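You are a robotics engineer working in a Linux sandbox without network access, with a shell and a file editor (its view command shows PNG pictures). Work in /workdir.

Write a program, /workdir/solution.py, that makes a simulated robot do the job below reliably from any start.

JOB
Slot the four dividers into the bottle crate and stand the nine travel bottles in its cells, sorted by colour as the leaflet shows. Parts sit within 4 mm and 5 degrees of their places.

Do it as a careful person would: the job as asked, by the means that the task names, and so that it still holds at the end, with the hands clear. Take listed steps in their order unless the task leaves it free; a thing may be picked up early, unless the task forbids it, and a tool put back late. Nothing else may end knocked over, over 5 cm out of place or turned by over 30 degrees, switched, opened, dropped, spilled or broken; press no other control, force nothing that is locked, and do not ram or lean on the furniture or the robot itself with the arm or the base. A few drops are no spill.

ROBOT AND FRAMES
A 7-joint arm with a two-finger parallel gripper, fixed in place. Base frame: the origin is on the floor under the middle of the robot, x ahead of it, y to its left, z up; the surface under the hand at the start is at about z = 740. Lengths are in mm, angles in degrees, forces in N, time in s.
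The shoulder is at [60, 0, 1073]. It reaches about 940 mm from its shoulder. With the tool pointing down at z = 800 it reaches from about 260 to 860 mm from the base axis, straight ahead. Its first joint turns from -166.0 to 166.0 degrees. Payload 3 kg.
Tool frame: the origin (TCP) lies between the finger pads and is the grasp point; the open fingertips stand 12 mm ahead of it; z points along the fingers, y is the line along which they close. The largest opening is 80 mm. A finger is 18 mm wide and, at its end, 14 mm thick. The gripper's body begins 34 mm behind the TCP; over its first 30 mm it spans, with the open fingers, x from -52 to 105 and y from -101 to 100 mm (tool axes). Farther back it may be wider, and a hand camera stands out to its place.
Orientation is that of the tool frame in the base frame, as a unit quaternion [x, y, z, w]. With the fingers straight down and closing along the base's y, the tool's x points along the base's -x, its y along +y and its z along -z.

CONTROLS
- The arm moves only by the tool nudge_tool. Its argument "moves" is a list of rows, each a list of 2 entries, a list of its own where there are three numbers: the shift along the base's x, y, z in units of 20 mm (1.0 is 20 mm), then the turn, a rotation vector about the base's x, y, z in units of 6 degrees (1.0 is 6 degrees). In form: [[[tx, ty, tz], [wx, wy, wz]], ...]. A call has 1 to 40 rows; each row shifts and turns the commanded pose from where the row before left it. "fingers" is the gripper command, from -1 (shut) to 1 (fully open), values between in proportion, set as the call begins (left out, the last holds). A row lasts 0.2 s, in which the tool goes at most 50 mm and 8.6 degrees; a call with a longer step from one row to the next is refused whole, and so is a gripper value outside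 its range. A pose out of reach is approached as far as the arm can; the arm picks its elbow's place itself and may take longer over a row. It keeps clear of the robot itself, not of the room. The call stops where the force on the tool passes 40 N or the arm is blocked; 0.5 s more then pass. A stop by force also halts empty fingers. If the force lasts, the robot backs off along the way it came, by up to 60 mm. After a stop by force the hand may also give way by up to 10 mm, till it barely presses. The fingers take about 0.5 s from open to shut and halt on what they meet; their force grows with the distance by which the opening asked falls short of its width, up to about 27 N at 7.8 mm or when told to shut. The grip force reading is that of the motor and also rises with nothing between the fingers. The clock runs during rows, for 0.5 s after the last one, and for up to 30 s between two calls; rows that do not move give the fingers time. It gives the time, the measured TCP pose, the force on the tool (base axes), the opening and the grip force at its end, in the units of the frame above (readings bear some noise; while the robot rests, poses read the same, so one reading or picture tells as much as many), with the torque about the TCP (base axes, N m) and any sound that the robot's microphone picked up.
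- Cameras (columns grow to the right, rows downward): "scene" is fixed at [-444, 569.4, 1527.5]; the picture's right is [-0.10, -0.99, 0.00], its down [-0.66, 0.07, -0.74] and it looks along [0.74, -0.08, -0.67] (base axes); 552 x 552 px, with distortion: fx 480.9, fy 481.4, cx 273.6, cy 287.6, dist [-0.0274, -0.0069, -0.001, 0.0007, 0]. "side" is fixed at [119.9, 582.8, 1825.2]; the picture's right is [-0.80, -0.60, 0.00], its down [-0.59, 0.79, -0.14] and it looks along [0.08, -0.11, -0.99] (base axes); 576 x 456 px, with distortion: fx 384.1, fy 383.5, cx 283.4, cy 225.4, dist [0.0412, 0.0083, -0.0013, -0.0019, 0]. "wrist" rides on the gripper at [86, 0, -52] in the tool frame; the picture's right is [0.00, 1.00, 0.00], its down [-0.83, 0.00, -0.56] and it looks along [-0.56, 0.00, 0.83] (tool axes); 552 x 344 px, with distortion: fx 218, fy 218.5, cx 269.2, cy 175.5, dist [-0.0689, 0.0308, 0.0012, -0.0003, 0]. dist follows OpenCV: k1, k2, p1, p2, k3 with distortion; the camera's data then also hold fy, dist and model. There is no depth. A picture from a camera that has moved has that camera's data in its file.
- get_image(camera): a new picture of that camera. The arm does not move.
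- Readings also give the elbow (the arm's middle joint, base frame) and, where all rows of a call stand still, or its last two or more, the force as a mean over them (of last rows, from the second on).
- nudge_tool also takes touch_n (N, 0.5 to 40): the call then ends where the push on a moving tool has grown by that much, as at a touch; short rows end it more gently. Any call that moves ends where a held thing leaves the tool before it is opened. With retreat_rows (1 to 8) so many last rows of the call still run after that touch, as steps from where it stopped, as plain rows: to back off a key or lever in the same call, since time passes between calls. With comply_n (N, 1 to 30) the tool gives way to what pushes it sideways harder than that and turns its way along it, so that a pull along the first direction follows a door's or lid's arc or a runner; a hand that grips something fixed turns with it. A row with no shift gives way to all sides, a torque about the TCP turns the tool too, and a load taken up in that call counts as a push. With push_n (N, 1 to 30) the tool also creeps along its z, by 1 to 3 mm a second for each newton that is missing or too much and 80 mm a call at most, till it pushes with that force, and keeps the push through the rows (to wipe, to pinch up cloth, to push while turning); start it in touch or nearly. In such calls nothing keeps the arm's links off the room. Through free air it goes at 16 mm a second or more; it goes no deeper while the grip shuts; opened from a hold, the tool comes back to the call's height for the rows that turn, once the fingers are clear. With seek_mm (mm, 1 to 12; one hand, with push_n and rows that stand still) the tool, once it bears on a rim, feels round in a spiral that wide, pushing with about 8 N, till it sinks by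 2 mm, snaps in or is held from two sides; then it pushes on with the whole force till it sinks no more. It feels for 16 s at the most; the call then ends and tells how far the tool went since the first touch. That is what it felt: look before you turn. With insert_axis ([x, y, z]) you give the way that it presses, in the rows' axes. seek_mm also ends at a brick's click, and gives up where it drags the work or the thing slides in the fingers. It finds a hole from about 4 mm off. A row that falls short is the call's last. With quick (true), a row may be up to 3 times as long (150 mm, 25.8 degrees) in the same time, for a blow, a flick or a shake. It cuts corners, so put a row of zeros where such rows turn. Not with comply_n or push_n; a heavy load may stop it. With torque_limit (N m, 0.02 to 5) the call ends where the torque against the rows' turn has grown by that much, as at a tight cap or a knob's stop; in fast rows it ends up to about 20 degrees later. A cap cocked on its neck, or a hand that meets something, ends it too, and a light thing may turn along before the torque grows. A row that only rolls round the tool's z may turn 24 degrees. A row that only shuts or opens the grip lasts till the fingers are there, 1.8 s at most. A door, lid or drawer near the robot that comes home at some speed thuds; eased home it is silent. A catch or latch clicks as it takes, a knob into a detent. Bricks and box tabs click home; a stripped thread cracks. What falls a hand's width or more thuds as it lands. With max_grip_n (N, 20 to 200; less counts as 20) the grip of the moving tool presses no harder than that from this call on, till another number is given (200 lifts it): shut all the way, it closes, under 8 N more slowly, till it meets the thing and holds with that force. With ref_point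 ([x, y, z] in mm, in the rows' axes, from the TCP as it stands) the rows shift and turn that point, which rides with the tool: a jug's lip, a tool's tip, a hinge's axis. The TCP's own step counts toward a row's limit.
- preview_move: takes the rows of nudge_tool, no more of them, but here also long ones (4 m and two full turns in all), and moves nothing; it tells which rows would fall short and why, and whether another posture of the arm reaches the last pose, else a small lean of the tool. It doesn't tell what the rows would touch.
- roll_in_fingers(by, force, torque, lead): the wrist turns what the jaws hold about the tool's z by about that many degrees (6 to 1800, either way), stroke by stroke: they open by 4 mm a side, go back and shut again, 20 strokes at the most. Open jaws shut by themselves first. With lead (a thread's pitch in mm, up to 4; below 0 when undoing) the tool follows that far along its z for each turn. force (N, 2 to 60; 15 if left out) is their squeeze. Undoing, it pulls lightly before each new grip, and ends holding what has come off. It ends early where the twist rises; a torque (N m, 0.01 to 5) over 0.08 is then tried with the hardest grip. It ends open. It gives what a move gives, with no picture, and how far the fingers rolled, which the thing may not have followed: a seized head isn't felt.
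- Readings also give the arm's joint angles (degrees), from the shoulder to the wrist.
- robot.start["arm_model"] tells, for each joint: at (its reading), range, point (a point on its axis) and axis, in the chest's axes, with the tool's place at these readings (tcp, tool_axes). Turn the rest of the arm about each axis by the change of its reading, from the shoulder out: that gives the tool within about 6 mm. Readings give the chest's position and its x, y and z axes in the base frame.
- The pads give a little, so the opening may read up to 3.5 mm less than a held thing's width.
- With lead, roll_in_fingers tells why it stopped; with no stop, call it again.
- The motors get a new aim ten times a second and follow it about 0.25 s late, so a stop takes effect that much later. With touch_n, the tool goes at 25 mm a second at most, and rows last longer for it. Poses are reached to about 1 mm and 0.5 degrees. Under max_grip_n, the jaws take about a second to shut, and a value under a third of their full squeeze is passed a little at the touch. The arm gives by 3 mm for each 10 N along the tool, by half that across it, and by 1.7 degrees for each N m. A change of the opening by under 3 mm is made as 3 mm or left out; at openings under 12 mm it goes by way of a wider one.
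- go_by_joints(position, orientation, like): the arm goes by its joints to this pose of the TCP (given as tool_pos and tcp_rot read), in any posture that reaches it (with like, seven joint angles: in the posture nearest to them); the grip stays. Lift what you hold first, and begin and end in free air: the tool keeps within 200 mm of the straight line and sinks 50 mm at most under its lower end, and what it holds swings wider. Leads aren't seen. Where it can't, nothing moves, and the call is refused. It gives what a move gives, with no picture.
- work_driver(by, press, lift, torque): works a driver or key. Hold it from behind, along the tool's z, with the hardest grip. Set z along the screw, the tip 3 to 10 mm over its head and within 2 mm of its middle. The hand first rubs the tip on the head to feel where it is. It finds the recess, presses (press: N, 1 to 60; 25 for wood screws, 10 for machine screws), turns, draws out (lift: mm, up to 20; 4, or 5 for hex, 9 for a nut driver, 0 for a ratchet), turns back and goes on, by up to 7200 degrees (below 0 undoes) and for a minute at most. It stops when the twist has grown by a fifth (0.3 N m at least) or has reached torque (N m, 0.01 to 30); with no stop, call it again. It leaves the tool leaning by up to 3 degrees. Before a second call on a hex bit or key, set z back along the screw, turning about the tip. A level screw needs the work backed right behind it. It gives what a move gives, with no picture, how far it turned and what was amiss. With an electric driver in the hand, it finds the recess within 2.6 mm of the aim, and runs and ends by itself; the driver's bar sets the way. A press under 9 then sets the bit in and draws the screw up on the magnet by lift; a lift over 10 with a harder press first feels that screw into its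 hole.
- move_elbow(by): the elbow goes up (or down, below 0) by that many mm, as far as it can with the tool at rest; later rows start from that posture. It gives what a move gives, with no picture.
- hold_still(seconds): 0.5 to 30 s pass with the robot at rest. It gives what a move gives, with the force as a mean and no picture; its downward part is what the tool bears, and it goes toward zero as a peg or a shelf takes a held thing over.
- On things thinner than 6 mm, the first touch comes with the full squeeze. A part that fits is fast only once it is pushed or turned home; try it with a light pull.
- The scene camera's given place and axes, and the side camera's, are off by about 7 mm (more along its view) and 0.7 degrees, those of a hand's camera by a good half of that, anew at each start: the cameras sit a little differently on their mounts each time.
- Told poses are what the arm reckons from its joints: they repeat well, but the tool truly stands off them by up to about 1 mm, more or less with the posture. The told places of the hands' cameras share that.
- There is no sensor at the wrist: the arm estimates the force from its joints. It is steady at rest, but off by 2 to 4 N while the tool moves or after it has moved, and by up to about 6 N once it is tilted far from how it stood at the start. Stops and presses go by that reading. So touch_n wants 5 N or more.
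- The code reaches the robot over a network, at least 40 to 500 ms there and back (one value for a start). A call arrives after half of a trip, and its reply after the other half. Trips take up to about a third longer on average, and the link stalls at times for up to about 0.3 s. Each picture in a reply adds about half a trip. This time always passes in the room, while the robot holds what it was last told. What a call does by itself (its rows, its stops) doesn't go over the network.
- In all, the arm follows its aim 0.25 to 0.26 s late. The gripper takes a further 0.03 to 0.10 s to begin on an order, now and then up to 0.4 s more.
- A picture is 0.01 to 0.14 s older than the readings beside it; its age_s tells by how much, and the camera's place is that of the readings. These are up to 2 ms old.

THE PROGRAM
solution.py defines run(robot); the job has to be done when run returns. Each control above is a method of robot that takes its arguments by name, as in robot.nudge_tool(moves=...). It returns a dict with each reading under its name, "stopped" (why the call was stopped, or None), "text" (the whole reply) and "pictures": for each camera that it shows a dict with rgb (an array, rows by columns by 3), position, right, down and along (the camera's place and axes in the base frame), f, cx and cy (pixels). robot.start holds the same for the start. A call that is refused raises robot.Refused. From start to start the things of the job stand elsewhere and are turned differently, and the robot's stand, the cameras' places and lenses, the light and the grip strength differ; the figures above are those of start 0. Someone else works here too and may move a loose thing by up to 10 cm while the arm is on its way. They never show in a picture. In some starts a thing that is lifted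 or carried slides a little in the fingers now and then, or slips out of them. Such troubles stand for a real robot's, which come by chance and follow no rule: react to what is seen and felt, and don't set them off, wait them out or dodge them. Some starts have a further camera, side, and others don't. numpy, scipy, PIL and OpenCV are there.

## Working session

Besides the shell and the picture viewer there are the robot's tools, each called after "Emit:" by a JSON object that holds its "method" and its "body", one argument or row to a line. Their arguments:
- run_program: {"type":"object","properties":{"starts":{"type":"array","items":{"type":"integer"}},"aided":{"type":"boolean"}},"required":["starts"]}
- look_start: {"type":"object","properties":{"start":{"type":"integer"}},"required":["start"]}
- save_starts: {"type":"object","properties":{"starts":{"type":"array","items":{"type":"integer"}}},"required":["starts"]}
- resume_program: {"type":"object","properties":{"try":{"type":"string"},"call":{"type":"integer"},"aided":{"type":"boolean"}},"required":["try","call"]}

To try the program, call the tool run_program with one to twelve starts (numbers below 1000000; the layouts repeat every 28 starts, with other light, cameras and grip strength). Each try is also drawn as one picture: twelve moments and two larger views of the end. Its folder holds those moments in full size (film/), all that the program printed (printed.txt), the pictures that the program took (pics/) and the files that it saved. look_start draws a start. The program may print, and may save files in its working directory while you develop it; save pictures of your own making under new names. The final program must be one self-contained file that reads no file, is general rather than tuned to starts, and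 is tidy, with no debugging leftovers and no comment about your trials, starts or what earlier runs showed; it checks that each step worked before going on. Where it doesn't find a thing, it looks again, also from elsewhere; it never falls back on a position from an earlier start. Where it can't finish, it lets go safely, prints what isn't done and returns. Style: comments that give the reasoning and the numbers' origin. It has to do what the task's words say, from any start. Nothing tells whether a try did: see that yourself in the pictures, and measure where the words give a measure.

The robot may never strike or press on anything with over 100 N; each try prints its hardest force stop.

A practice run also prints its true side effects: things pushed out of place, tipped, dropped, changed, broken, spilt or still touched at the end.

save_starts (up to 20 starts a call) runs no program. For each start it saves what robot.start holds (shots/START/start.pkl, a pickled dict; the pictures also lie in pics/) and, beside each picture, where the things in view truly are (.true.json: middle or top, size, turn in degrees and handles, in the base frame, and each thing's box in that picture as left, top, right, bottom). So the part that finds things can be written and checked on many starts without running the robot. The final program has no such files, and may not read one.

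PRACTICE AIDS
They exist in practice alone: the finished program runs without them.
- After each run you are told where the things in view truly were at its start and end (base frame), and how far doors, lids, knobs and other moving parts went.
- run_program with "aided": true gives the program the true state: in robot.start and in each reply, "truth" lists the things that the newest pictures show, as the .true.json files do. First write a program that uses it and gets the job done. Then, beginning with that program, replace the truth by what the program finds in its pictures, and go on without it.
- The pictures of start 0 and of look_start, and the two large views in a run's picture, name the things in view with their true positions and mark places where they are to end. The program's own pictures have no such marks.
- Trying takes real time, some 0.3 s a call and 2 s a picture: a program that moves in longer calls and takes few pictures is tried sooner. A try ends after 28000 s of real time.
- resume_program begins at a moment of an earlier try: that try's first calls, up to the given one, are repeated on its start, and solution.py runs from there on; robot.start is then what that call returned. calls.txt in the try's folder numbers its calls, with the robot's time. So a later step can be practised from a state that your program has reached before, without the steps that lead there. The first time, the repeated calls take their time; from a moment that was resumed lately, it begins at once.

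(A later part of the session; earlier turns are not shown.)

Emit:
{"method": "run_program", "body": {
  "starts": [12,3,6,25],
  "aided": true
}}

```text
start 12: the program ran to its end; ended at 826 s after 465 calls; force stops 0; side effects: none; picture: runs/013_start12/film.png
truly, at the start (base frame, mm): long divider middle [506.0, 527.0, 783.0], turned -84.0 degrees; short divider middle [381.0, 513.0, 783.0], turned -84.0 degrees; long divider middle [449.0, 481.0, 783.0], turned -84.0 degrees; short divider middle [323.0, 467.0, 783.0], turned -84.0 degrees; pink travel bottle middle [362.0, -84.0, 814.0], turned -89.0 degrees; pink travel bottle middle [296.0, 42.0, 814.0], turned 140.0 degrees; pink travel bottle middle [581.0, -146.0, 806.0], turned 112.0 degrees; teal travel bottle middle [522.0, 47.0, 814.0], turned 161.0 degrees; teal travel bottle middle [454.0, -136.0, 814.0], turned -124.0 degrees; teal travel bottle middle [309.0, -76.0, 814.0], turned -92.0 degrees; orange travel bottle middle [309.0, -164.0, 814.0], turned -92.0 degrees; orange travel bottle middle [515.0, -33.0, 814.0], turned 119.0 degrees; orange travel bottle middle [389.0, 40.0, 814.0], turned -75.0 degrees; bottle crate middle [425.0, 220.0, 767.0], turned -90.0 degrees; parts board middle [401.0, -77.0, 744.0], turned -90.0 degrees; leaflet middle [789.0, 287.0, 873.0], turned -80.0 degrees
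truly, at the end (base frame, mm): long divider middle [405.0, 221.0, 784.0], turned -90.0 degrees; short divider middle [425.0, 251.0, 784.0], turned -180.0 degrees; long divider middle [445.0, 220.0, 784.0], turned -90.0 degrees; short divider middle [426.0, 190.0, 784.0], turned -180.0 degrees; pink travel bottle middle [467.0, 282.0, 815.0], turned 90.0 degrees; pink travel bottle middle [385.0, 280.0, 815.0], turned -90.0 degrees; pink travel bottle middle [424.0, 281.0, 815.0], turned -90.0 degrees; teal travel bottle middle [465.0, 220.0, 815.0], turned 92.0 degrees; teal travel bottle middle [426.0, 220.0, 815.0], turned 89.0 degrees; teal travel bottle middle [385.0, 220.0, 815.0], turned -90.0 degrees; orange travel bottle middle [385.0, 160.0, 815.0], turned -89.0 degrees; orange travel bottle middle [425.0, 158.0, 815.0], turned -89.0 degrees; orange travel bottle middle [465.0, 159.0, 815.0], turned -91.0 degrees; bottle crate middle [425.0, 220.0, 767.0], turned -90.0 degrees; parts board middle [410.0, 496.0, 751.0], turned -84.0 degrees; leaflet middle [789.0, 287.0, 873.0], turned -80.0 degrees

start 3: the program ran to its end; ended at 1192 s after 529 calls; force stops 0; side effects: none; picture: runs/013_start3/film.png
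truly, at the start (base frame, mm): long divider middle [193.0, 841.0, 783.0], turned -69.0 degrees; short divider middle [75.0, 796.0, 783.0], turned -69.0 degrees; long divider middle [150.0, 781.0, 783.0], turned -69.0 degrees; short divider middle [32.0, 736.0, 783.0], turned -69.0 degrees; pink travel bottle middle [506.0, 383.0, 814.0], turned -148.0 degrees; pink travel bottle middle [279.0, 411.0, 755.0], turned 69.0 degrees; pink travel bottle middle [616.0, 489.0, 806.0], turned -40.0 degrees; teal travel bottle middle [506.0, 468.0, 814.0], turned 89.0 degrees; teal travel bottle middle [609.0, 325.0, 814.0], turned -90.0 degrees; teal travel bottle middle [468.0, 314.0, 814.0], turned 114.0 degrees; orange travel bottle middle [510.0, 246.0, 814.0], turned 61.0 degrees; orange travel bottle middle [588.0, 412.0, 814.0], turned -56.0 degrees; orange travel bottle middle [376.0, 450.0, 797.0], turned -135.0 degrees
truly, at the end (base frame, mm): long divider middle [308.0, 548.0, 784.0], turned -45.0 degrees; short divider middle [343.0, 540.0, 784.0], turned -135.0 degrees; long divider middle [335.0, 577.0, 784.0], turned -45.0 degrees; short divider middle [300.0, 584.0, 784.0], turned -135.0 degrees; pink travel bottle middle [250.0, 578.0, 815.0], turned -46.0 degrees; pink travel bottle middle [279.0, 606.0, 815.0], turned 134.0 degrees; pink travel bottle middle [306.0, 633.0, 815.0], turned 135.0 degrees; teal travel bottle middle [322.0, 562.0, 815.0], turned -44.0 degrees; teal travel bottle middle [350.0, 592.0, 815.0], turned 135.0 degrees; teal travel bottle middle [293.0, 534.0, 815.0], turned 133.0 degrees; orange travel bottle middle [393.0, 548.0, 815.0], turned -44.0 degrees; orange travel bottle middle [337.0, 492.0, 815.0], turned 135.0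 degrees; orange travel bottle middle [366.0, 520.0, 815.0], turned -46.0 degrees; bottle crate middle [322.0, 562.0, 767.0], turned -45.0 degrees; parts board middle [110.0, 788.0, 751.0], turned -69.0 degrees; parts board middle [521.0, 349.0, 744.0], turned -47.0 degrees

start 6: the program ran to its end; ended at 865 s after 458 calls; force stops 0; side effects: none; picture: runs/013_start6/film.png
truly, at the start (base frame, mm): long divider middle [807.0, 59.0, 783.0], turned -118.0 degrees; short divider middle [695.0, 118.0, 783.0], turned -118.0 degrees; long divider middle [733.0, 53.0, 783.0], turned -118.0 degrees; short divider middle [621.0, 112.0, 783.0], turned -118.0 degrees; pink travel bottle middle [273.0, -322.0, 814.0], turned 146.0 degrees; pink travel bottle middle [282.0, -230.0, 814.0], turned 79.0 degrees; pink travel bottle middle [290.0, -477.0, 814.0], turned -111.0 degrees; teal travel bottle middle [467.0, -388.0, 790.0], turned -133.0 degrees; teal travel bottle middle [254.0, -423.0, 814.0], turned -141.0 degrees; teal travel bottle middle [197.0, -275.0, 814.0], turned -135.0 degrees; orange travel bottle middle [165.0, -341.0, 814.0], turned -36.0 degrees; orange travel bottle middle [393.0, -457.0, 796.0], turned -140.0 degrees; orange travel bottle middle [324.0, -273.0, 814.0], turned -142.0 degrees; bottle crate middle [456.0, -145.0, 767.0], turned -135.0 degrees; parts board middle [713.0, 86.0, 751.0], turned -118.0 degrees
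truly, at the end (base frame, mm): long divider middle [470.0, -159.0, 784.0], turned -135.0 degrees; short divider middle [435.0, -167.0, 784.0], turned 135.0 degrees; long divider middle [442.0, -131.0, 784.0], turned -135.0 degrees; short divider middle [478.0, -124.0, 784.0], turned 135.0 degrees; pink travel bottle middle [499.0, -102.0, 815.0], turned -135.0 degrees; pink travel bottle middle [526.0, -129.0, 815.0], turned -135.0 degrees; pink travel bottle middle [472.0, -73.0, 815.0], turned -136.0 degrees; teal travel bottle middle [456.0, -145.0, 815.0], turned 44.0 degrees; teal travel bottle middle [484.0, -173.0, 815.0], turned -135.0 degrees; teal travel bottle middle [429.0, -117.0, 815.0], turned 45.0 degrees; orange travel bottle middle [442.0, -216.0, 815.0], turned 44.0 degrees; orange travel bottle middle [413.0, -189.0, 815.0], turned 44.0 degrees; orange travel bottle middle [384.0, -160.0, 815.0], turned 45.0 degrees; bottle crate middle [456.0, -145.0, 767.0], turned -135.0 degrees; leaflet middle [619.0, -421.0, 873.0], turned -144.0 degrees; parts board middle [265.0, -338.0, 744.0], turned -133.0 degrees

start 25: the program ran to its end; ended at 1776 s after 998 calls; force stops 0; side effects: none; picture: runs/013_start25/film.png
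truly, at the start (base frame, mm): long divider middle [159.0, 849.0, 783.0], turned -22.0 degrees; short divider middle [111.0, 732.0, 783.0], turned -22.0 degrees; long divider middle [172.0, 776.0, 783.0], turned -22.0 degrees; short divider middle [125.0, 659.0, 783.0], turned -22.0 degrees; pink travel bottle middle [530.0, 294.0, 814.0], turned -40.0 degrees; pink travel bottle middle [383.0, 287.0, 814.0], turned -178.0 degrees; pink travel bottle middle [734.0, 395.0, 765.0], turned 46.0 degrees; teal travel bottle middle [595.0, 504.0, 758.0], turned -45.0 degrees; teal travel bottle middle [593.0, 206.0, 814.0], turned 4.0 degrees; teal travel bottle middle [464.0, 267.0, 814.0], turned -130.0 degrees; orange travel bottle middle [515.0, 164.0, 814.0], turned 43.0 degrees; orange travel bottle middle [626.0, 368.0, 814.0], turned 67.0 degrees; orange travel bottle middle [504.0, 369.0, 814.0], turned -64.0 degrees; parts board middle [530.0, 293.0, 744.0], turned -46.0 degrees
truly, at the end (base frame, mm): long divider middle [307.0, 477.0, 784.0], turned -45.0 degrees; short divider middle [343.0, 470.0, 784.0], turned -135.0 degrees; long divider middle [335.0, 505.0, 784.0], turned 135.0 degrees; short divider middle [300.0, 513.0, 784.0], turned -135.0 degrees; pink travel bottle middle [250.0, 506.0, 815.0], turned -46.0 degrees; pink travel bottle middle [307.0, 564.0, 815.0], turned -46.0 degrees; pink travel bottle middle [278.0, 534.0, 815.0], turned -44.0 degrees; teal travel bottle middle [321.0, 492.0, 815.0], turned 134.0 degrees; teal travel bottle middle [294.0, 464.0, 815.0], turned -44.0 degrees; teal travel bottle middle [348.0, 521.0, 815.0], turned 136.0 degrees; orange travel bottle middle [391.0, 476.0, 815.0], turned -48.0 degrees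; orange travel bottle middle [335.0, 420.0, 815.0], turned -45.0 degrees; orange travel bottle middle [364.0, 449.0, 815.0], turned 134.0 degrees; bottle crate middle [321.0, 491.0, 767.0], turned -45.0 degrees; leaflet middle [636.0, 691.0, 873.0], turned -44.0 degrees; parts board middle [530.0, 293.0, 744.0], turned -46.0 degrees
```

```bash
cd /workdir; cat > tmp/sm.py <<'E'
"""compact summary of runs: one token per move, troubles spelled out"""
import sys,re,glob
for pat in sys.argv[1:]:
  for d in sorted(glob.glob('/workdir/runs/'+pat+'*')):
    out=[]; cells={}
    for l in open(d+'/trace.txt'):
        c=re.search(r' c(\d+) ',l); c=c and c.group(1)
        if ' MOVE ' in l:
            m=re.search(r"\) (\w+) \[.*?\] tilt (\d+) grip .* w (\d+) .*lean (\S+) -> (None|\('\w+', (-?\d)\)).*tilt (\d+) d(\d+)",l)
            k,t,w,le,pl,row,t2,dr=m.groups()
            out.append('%s%s%s%s%s'%(k[0],row if row else '~' if w=='0' else '*' if int(t2)<8 else '_','x' if 44<int(w)<51 else '','(t%s)'%t if int(t)>8 else '','d'+dr if int(dr)>2 else ''))
        elif 'NOMOVE' in l: out.append('NOMOVE')
        elif 'PRINT' in l and 'no way was' not in l: out.append('\n     c%s[%s]'%(c,l.split('PRINT ')[1].replace('Looking again: ','').replace('is no longer where it was','GONE').strip()[:70]))
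        elif 'surveyed' in l:
            m=re.search(r'to v(\d+) (\{.*?\}).*boards (\d) (\w+) (.*)',l); out.append('<v%s%s%s%s%s>'%(m[1],m[2].replace('{}',''),'' if m[3]=='2' else ' b'+m[3],'' if m[4]=='True' else ' NOLEAF',re.sub(r"[()'\[\], ]|ink|eal|range",'',m[5]).join('  ').rstrip()))
        elif 'refused' in l: out.append('REFUSED')
        elif '! nudge' in l: out.append('!' if 'TOUCH' in l else '\n     c%s!!%s'%(c,l.split('nudge_tool')[1][:50]))
        elif '! go_by' in l: out.append('!!go')
        elif ' held ' in l:
            v=[float(x) for x in re.search(r'd \[(.*?)\]',l)[1].split()]
            if max(map(abs,v[:3]))>4 or max(map(abs,v[3:]))>4: out.append('slid(c%s %.0f,%.0f,r%.0f,%.0f)'%(c,v[0],v[2],v[4],v[5]))
        elif 'CELL' in l:
            m=re.search(r"CELL \('(\w)\w+', (-?\d)\) \((\S+),(\S+)\) yaw (\S+)",l); cells[m[1]+m[2]]=((float(m[3])**2+float(m[4])**2)**.5,abs(float(m[5])))
        elif 'Traceback' in l: out.append('CRASH')
        elif ' END' in l: out.append('END %ss'%l.split()[0])
    print(d.split('/')[-1],' '.join(out),'| off %.1f yaw %.1f'%tuple(max(v[i] for v in cells.values()) for i in (0,1)) if cells else '')
E
python3 tmp/sm.py 013; grep -h "CELL" runs/013_start{12,25}/trace.txt | cut -c11-100 | sed 's/ *CELL//; s/yaw //g' | paste - - | head -22; grep -h refused runs/013*/trace.txt | cut -c1-300
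```

```text
013_start12 <v23> l1 l-1 s1 s-1 p1 slid(c176 3,5,r-1,0) p-1 p0 t1 t-1 !!go 
     c265[the part slipped out of the fingers.] <v100 t96> t-1d28 slid(c314 5,2,r-1,0) t_(t96) t*(t90) t0x o1 o-1 o0x slid(c442 0,0,r-0,-5) END 405s | off 1.6 yaw 1.5
013_start25 <v29 p91t88> t_(t87) l1 l-1 ! s1 s-1 
     c183[the fingers missed the short divider.] <v76 p91t92> s-1 slid(c221 -7,-2,r1,-0) ! ! ! ! ! ! ! ! ! 
     c292[the short divider did not go down into its place.] <v121 p90t92> ! ! ! ! ! ! ! ! ! 
     c403[the short divider did not go down into its place.] <v170 p90t92> p1 p-1 p_(t90) p*(t90) 
     c512!! stopped in row 38: the held thing left the tool [ 
     c512[the part slipped out of the fingers.] <v205 t92p91> t* p~(t90) ! <v224 t92p91> p_(t91) p*(t90) 
     c620!! stopped in row 6: the held thing left the tool [] 
     c620[the part slipped out of the fingers.] <v243 t92p92> p_(t91) p*(t90) p0 slid(c692 1,8,r1,1) t1 t-1 t_(t91) ! t*(t89) 
     c777!! stopped in row 10: the held thing left the tool [ 
     c777[the part slipped out of the fingers.] <v290 t91> t_(t90) t*(t90) 
     c831!! stopped in row 15: the held thing left the tool [ 
     c831[the part slipped out of the fingers.] 
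     c832!!  [('out of reach, approached as far as the arm ca <v309 t91> t_(t90) ! t*(t91) t0x o1 o-1 o0x END 892s | off 2.3 yaw 2.6
013_start3 <v20 p91o44> o*(t44) l1 l-1 s1 s-1 ! p1 p-1 NOMOVE <v85 p91> p~(t91) ! <v102 p91> NOMOVE <v117 p91> t1 p_(t90) p*(t91) t-1 t0 o1 o-1 o0x p0x END 608s | off 1.3 yaw 1.8
013_start6 <v20 t57o45> t_(t57) l1 l-1 s1 s-1 ! ! p1 p-1 slid(c221 0,15,r0,0) p0 t1 t-1xd4 t*(t90) t0x o1 o-1 o_(t45) o*(t90) o0x slid(c435 -2,-0,r0,-5) END 430s | off 1.7 yaw 1.0
c187 ('pink', 1) (0.1,1.3) 1.1 true(-1.0,2.0) 0.0	c209 ('pink', -1) (0.2,0.2) -0.1 true(1.0,0.0) 0.0
c233 ('pink', 0) (-1.0,-0.7) -0.6 true(0.0,-1.0) 0.0	c255 ('teal', 1) (0.2,0.3) 0.9 true(0.0,0.0) 2.0
c325 ('teal', -1) (0.6,0.2) -0.5 true(0.0,0.0) 0.0	c385 ('teal', 0) (-0.5,1.0) -1.0 true(0.0,1.0) -1.0
c407 ('orange', 1) (0.2,0.6) -1.4 true(0.0,0.0) -1.0	c431 ('orange', -1) (0.3,0.4) 0.4 true(-1.0,0.0) 1.0
c453 ('orange', 0) (0.1,0.0) 0.8 true(1.0,0.0) 1.0	c464 ('pink', 1) (-0.5,1.5) 0.3 true(-1.0,2.0) 0.0
c464 ('pink', -1) (0.7,-0.2) 0.1 true(1.0,0.0) 0.0	c464 ('pink', 0) (-0.3,-0.9) -0.1 true(0.0,-1.0) 0.0
c464 ('teal', 1) (0.2,-0.1) 1.5 true(0.0,0.0) 2.0	c464 ('teal', -1) (0.7,-0.3) 0.2 true(0.0,0.0) 0.0
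c464 ('teal', 0) (-0.4,1.1) -0.7 true(0.0,1.0) -1.0	c464 ('orange', 1) (-0.1,0.5) -0.8 true(0.0,0.0) -1.0
c464 ('orange', -1) (-0.3,-0.2) -0.4 true(-1.0,0.0) 1.0	c464 ('orange', 0) (0.7,0.4) 1.5 true(1.0,0.0) 1.0
c464 ('pink', 1) (-1.0,0.3) -1.8 true(-0.5,1.7) -1.0	c486 ('pink', -1) (-0.2,0.4) -1.1 true(0.2,0.4) -1.0
c703 ('pink', 0) (-0.0,-0.7) 1.4 true(0.2,0.0) 1.0	c725 ('teal', 1) (-2.1,0.1) -0.0 true(-2.1,0.3) 1.0
c749 ('teal', -1) (0.0,0.7) 0.6 true(0.0,1.8) 1.0	c918 ('teal', 0) (-0.9,0.3) -1.0 true(-0.7,0.7) -1.0
c940 ('orange', 1) (-0.8,-1.7) -3.7 true(-0.9,-1.1) -3.0	c962 ('orange', -1) (-0.8,-0.5) -0.6 true(-0.9,-0.3) 0.0
c986 ('orange', 0) (-0.9,-0.1) -0.4 true(-0.9,0.7) -1.0	c997 ('pink', 1) (-0.8,0.4) -1.4 true(-0.5,1.7) -1.0
c997 ('pink', -1) (-0.0,0.3) -1.0 true(0.2,0.4) -1.0	c997 ('pink', 0) (-0.0,-0.6) 0.4 true(0.2,0.0) 1.0
c997 ('teal', 1) (-2.3,0.0) 0.5 true(-2.1,0.3) 1.0	c997 ('teal', -1) (0.1,0.8) 1.7 true(0.0,1.8) 1.0
c997 ('teal', 0) (-0.9,0.4) -0.5 true(-0.7,0.7) -1.0	c997 ('orange', 1) (-1.1,-1.3) -2.6 true(-0.9,-1.1) -3.0
c997 ('orange', -1) (-0.4,-0.7) -0.2 true(-0.9,-0.3) 0.0	c997 ('orange', 0) (-0.9,-0.1) -0.1 true(-0.9,0.7) -1.0
```

```bash
cd /workdir; f=runs/013_start25/trace.txt; n=$(grep -n "MOVE ('short', -1)" $f | head -1 | cut -d: -f1); sed -n "$n,+32p" $f | cut -c11-190; echo ...; n=$(grep -n "c403 PRINT" $f | head -1 | cut -d: -f1); sed -n "$((n-3)),+14p" $f | cut -c11-190; grep -B7 "left the tool" $f | grep "MOVE\|left\|grip\|shortc" | cut -c1-190
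```

```text
c175 MOVE ('short', -1) short [124. 660. 818.] tilt 0 grip [  0.   0. -22.] w 3 open 21 lean 0/0 -> ('short', -1) [300. 514. 820.] tilt 0 d0
c178    fit v62 0.65 d [ 9.4 12.9  0.   2.1  0.  -2.3] short@[109.6 650.5 783.4] tilt2.1 err[ 6.1 35.4 -0.9] yaw0.2 ttilt4
c180    fit v63 0.36 d [19.1 -0.1 -0.   2.4 -0.   0.1] short@[ 92.2 658.5 783.4] tilt2.4 err[25.4 35.3 -1.1] yaw0.3 ttilt4
c182    grip 0.0 [ 1.7 -0.2  1. ]
c183 PRINT Looking again: the fingers missed the short divider.
c183 survey from v64
c209 surveyed to v76 {} [11. 33. 55. 77.] table 740.3 boards 2 True [('pink', 91), ('teal', 92)]
c209 MOVE ('short', -1) short [131. 684. 818.] tilt 0 grip [  0.   0. -22.] w 3 open 21 lean 0/0 -> ('short', -1) [301. 514. 820.] tilt 0 d0
c213    fit v76 0.79 d [-3.5  4.5 -0.  -2.9  0.  -0. ] short@[133.3 680.3 783.4] tilt2.9 err[-2.9 -1.7  0.3] yaw0.2 ttilt4
c215    fit v77 0.76 d [-4.3 -2.6  0.  -1.5  0.  -0.3] short@[137.9 680.1 783.4] tilt1.5 err[-7.2 -3.5  0.3] yaw-0.1 ttilt4
c217    grip 2.5 [1.4 0.  1.4]
c221    held v78 0.96/2 d [-6.8  0.6 -1.7 -0.   0.6 -0.1] short@[ 305.3  518.6 1049.5] tilt0.6 err[-0.8  0.2  1.5] yaw0.1 ttilt0
c221    fit v78 0.92 d [-0.7 -0.4  0.   0.   0.   0.1] crate@[321.7 492.6 767.3] tilt0.0 err[-1.3  0.9  0.3] yaw0.0 ttilt0
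c225    held v79 0.93/1 d [ 0.6 -0.2  0.1 -0.  -0.  -0.1] short@[299.8 514.1 860.5] tilt0.0 err[-0.8  0.9  1.5] yaw-0.2 ttilt1
c225    fit v79 0.96 d [ 0.1 -0.1 -0.   0.   0.  -0. ] crate@[321.7 492.5 767.3] tilt0.0 err[-1.2  0.8  0.3] yaw-0.0 ttilt0
c227    held v80 0.91/1 d [ 0.2 -0.3  0.1 -0.  -0.   0. ] short@[300.3 514.  860.5] tilt0.3 err[-1.2  1.2  1.5] yaw0.2 ttilt0
c227    fit v80 0.96 d [ 0.1  0.1  0.   0.  -0.   0.1] crate@[321.9 492.5 767.3] tilt0.0 err[-1.1  0.9  0.3] yaw0.0 ttilt0
c228    ! nudge_tool stopped in row 1: TOUCH [] [296.1, 509.2, 840.4] [-0.6, -1.7, 1.8] [0.05, 0.07, -0.39] 2.5
c229    held v81 0.91/1 d [-0.1  0.1  0.   0.  -0.   0. ] short@[300.3 513.9 828.9] tilt0.2 err[-0.5  0.4  0.9] yaw0.1 ttilt1
c229    fit v81 0.97 d [-0.1 -0.1  0.   0.  -0.  -0. ] crate@[321.7 492.4 767.3] tilt0.0 err[-1.2  0.8  0.3] yaw-0.0 ttilt0
c232    held v82 0.94/1 d [ 0.4  0.1  0.   0.  -0.  -0.1] short@[299.8 514.1 860.3] tilt0.2 err[-0.8  0.9  1.3] yaw-0.3 ttilt0
c232    fit v82 0.95 d [-0.1 -0.   0.   0.  -0.  -0. ] crate@[321.7 492.4 767.3] tilt0.0 err[-1.2  0.8  0.3] yaw-0.0 ttilt0
c234    held v83 0.85/1 d [ 0.  -0.2  0.   0.  -0.   0. ] short@[299.7 514.5 860.5] tilt0.4 err[-1.2  0.6  1.5] yaw0.3 ttilt0
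c234    fit v83 0.96 d [ 0.1  0.1 -0.   0.   0.  -0. ] crate@[321.8 492.5 767.3] tilt0.0 err[-1.2  0.9  0.3] yaw-0.0 ttilt0
c235    ! nudge_tool stopped in row 1: TOUCH [] [295.7, 510.0, 841.3] [0.7, -0.7, 1.0] [-0.22, -0.18, -0.3] 2.5
c236    held v84 0.91/1 d [-0.5  0.2  0.   0.  -0.  -0. ] short@[299.9 514.8 829.7] tilt0.2 err[-0.9  0.7  1.7] yaw0.2 ttilt1
c236    fit v84 0.93 d [-0.1 -0.   0.   0.  -0.   0. ] crate@[321.7 492.5 767.3] tilt0.0 err[-1.3  0.9  0.3] yaw-0.0 ttilt0
c239    held v85 0.95/1 d [ 0.5 -0.3  0.1 -0.  -0.  -0. ] short@[300.2 513.2 860.1] tilt0.3 err[-1.8  0.7  1.1] yaw-0.2 ttilt0
c239    fit v85 0.96 d [ 0.1 -0.2 -0.   0.   0.  -0. ] crate@[321.6 492.4 767.3] tilt0.0 err[-1.2  0.7  0.3] yaw-0.0 ttilt0
c241    held v86 0.93/1 d [-0.1 -0.1  0.  -0.  -0.  -0. ] short@[300.9 513.6 859.7] tilt0.2 err[-1.1  0.5  1.7] yaw-0.0 ttilt1
c241    fit v86 0.95 d [ 0.1  0.2 -0.   0.   0.   0. ] crate@[321.9 492.4 767.3] tilt0.0 err[-1.1  1.   0.3] yaw-0.0 ttilt0
c242    ! nudge_tool stopped in row 2: TOUCH [] [296.8, 509.5, 841.4] [1.1, -0.1, 1.0] [-0.22, 0.11, -0.36] 2.5
c243    held v87 0.90/1 d [ 0.1  0.4  0.  -0.  -0.   0. ] short@[300.7 514.  829.6] tilt0.3 err[-0.9  0.9  1.7] yaw-0.0 ttilt1
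...
c401    ! nudge_tool stopped in row 2: TOUCH [] [296.8, 508.0, 842.0] [1.1, -0.3, 2.4] [-0.22, 0.0, -0.26] 2.5
c402    held v157 0.92/1 d [-1.2  0.3 -0.1  0.   0.   0.1] short@[301.9 513.9 829.2] tilt0.3 err[0.6 0.7 0.2] yaw-0.0 ttilt0
c402    fit v157 0.96 d [-0.  -0.1 -0.   0.   0.   0. ] crate@[321.5 492.6 767.3] tilt0.0 err[-0.8  1.5  0.3] yaw-0.1 ttilt0
c403 PRINT Looking again: the short divider did not go down into its place.
c403 survey from v158
c428 surveyed to v170 {} [11. 33. 55. 77.] table 740.3 boards 2 True [('pink', 90), ('teal', 92)]
c431    held v170 0.96/1 d [-0.4  0.2 -0.  -0.   0.  -0.1] short@[ 301.5  514.7 1047.5] tilt0.3 err[ 1.5  0.9 -0.4] yaw0.0 ttilt0
c431    fit v170 0.92 d [-0.6 -0.3 -0.  -0.   0.  -0.1] crate@[321.6 492.9 767.3] tilt0.0 err[-0.9  1.7  0.3] yaw-0.1 ttilt0
c435    held v171 0.93/1 d [ 0.2 -0.   0.  -0.   0.   0.1] short@[299.6 514.2 860.1] tilt0.5 err[0.5 1.1 0. ] yaw-0.2 ttilt1
c435    fit v171 0.96 d [-0.2 -0.1 -0.   0.   0.   0. ] crate@[321.3 492.9 767.3] tilt0.0 err[-1.1  1.6  0.3] yaw-0.1 ttilt0
c442    fit v173 0.96 d [ 0.7 -0.1 -0.  -0.1 -0.1 -0.2] short@[300.7 514.9 784.3] tilt0.2 err[1.8 0.9 0.3] yaw-0.3 ttilt0
c442    fit v173 0.98 d [ 0.1 -0.2 -0.   0.   0.  -0. ] crate@[321.3 492.7 767.3] tilt0.0 err[-1.   1.4  0.3] yaw-0.1 ttilt0
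c442 MOVE ('pink', 1) pink [383. 289. 815.] tilt 0 grip [ 0.  0. 44.] w 30 open 48 lean 0/0 -> ('pink', 1) [307. 564. 816.] tilt 0 d0
c445    fit v174 0.84 d [-0.1  0.7 -0.   0.2 -0.  -1.8] pink@[383.3 289.3 814.8] tilt0.2 err[0.3 2.3 0.8] yaw-1.7 ttilt0
c447    fit v175 0.85 d [ 0.2  0.3 -0.5  0.8  0.   1.1] pink@[383.5 289.6 814.3] tilt0.8 err[0.6 2.6 0.3] yaw-0.6 ttilt0
 467  749 c494    shortcut 18
 475  766 c503 MOVE ('pink', 0) pink [741. 203. 766.] tilt 90 grip [-4.  0. 48.] w 30 open 39 lean 45/45 -> None [740. 200. 808.] tilt 0 d1
 481  788 c510    grip 28.0 [ 2.  -0.6 -0.8]
 481  790 c511    shortcut 22
 485  798 c512    ! nudge_tool stopped in row 38: the held thing left the tool [] [738.1, 191.2, 890.5] [1.1, -1.7, -2.1] [-0.09, -0.31, -0.37] 0.0
 569  963 c600    shortcut None
 579  988 c611 MOVE ('pink', 0) pink [120. 563. 755.] tilt 90 grip [ 0.  4. 48.] w 52 open 70 lean 45/45 -> None [120. 560. 808.] tilt 0 d1
 585 1010 c618    grip 48.7 [ 1.6 -1.2 -0.9]
 586 1012 c619    shortcut 17
 587 1014 c620    ! nudge_tool stopped in row 6: the held thing left the tool [] [66.2, 554.3, 842.9] [2.4, 1.5, -0.7] [-0.21, 0.15, -0.59] 0.0
 707 1309 c768 MOVE ('teal', 0) teal [621.  80. 755.] tilt 89 grip [ 0.  4. 48.] w 52 open 70 lean 44/45 -> None [620.  80. 808.] tilt 0 d1
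 713 1331 c775    grip 48.7 [ 1.8 -1.1  0.3]
 714 1332 c776    shortcut 25
 715 1335 c777    ! nudge_tool stopped in row 10: the held thing left the tool [] [621.1, 54.0, 819.8] [1.1, 0.1, -0.6] [-0.56, -0.38, -0.45] 0.0
 741 1394 c812    shortcut 4
 745 1406 c821 MOVE ('teal', 0) teal [640. 101. 756.] tilt 90 grip [ 0.  4. 48.] w 52 open 70 lean 45/45 -> None [640. 100. 808.] tilt 0 d1
 751 1428 c828    grip 48.7 [ 2.3 -0.8 -1.3]
 752 1429 c829    shortcut 25
 756 1441 c831    ! nudge_tool stopped in row 15: the held thing left the tool [] [653.5, 113.6, 883.5] [2.2, 1.0, -1.6] [-0.43, -0.14, -0.16] 0.0
```

```bash
cd /workdir && wc -l src/*.py && ls tmp | head -80 && ls runs | tail -20
```

```text
    35 src/00_head.py
    85 src/10_geom.py
   289 src/20_shapes.py
   143 src/30_view.py
   109 src/35_fit.py
   286 src/40_find.py
   157 src/50_arm.py
   354 src/60_plan.py
   172 src/70_world.py
   153 src/75_scout.py
   289 src/80_job.py
  2072 total
__pycache__
a.png
b.png
cols.py
cols2.py
crop.py
dev.py
devtail.py
ed.py
grid.py
harness.py
inhand.py
ins.py
mont.py
o1
o1.txt
o2
o2.txt
prep.py
psim.py
q1.png
q1.py
q2.py
q3.py
q4.py
q5.py
q6.py
run5.sh
rw.py
sc0.png
sc12.png
sc18.png
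sc24.png
sc6.png
sheet.py
sm.py
sol.py
t1.py
t2.py
t3.py
t4.py
t5.py
t6.py
t7.py
t8.py
tr.sh
truth.py
unw.pkl
unwrap.py
xlib.py
007_start6
007_start7
007_start8
007_start9
008_start12
009_start12
010_start0
010_start1
010_start12
010_start2
011_start1
011_start12
012_start12
012_start25
012_start3
012_start6
013_start12
013_start25
013_start3
013_start6
```

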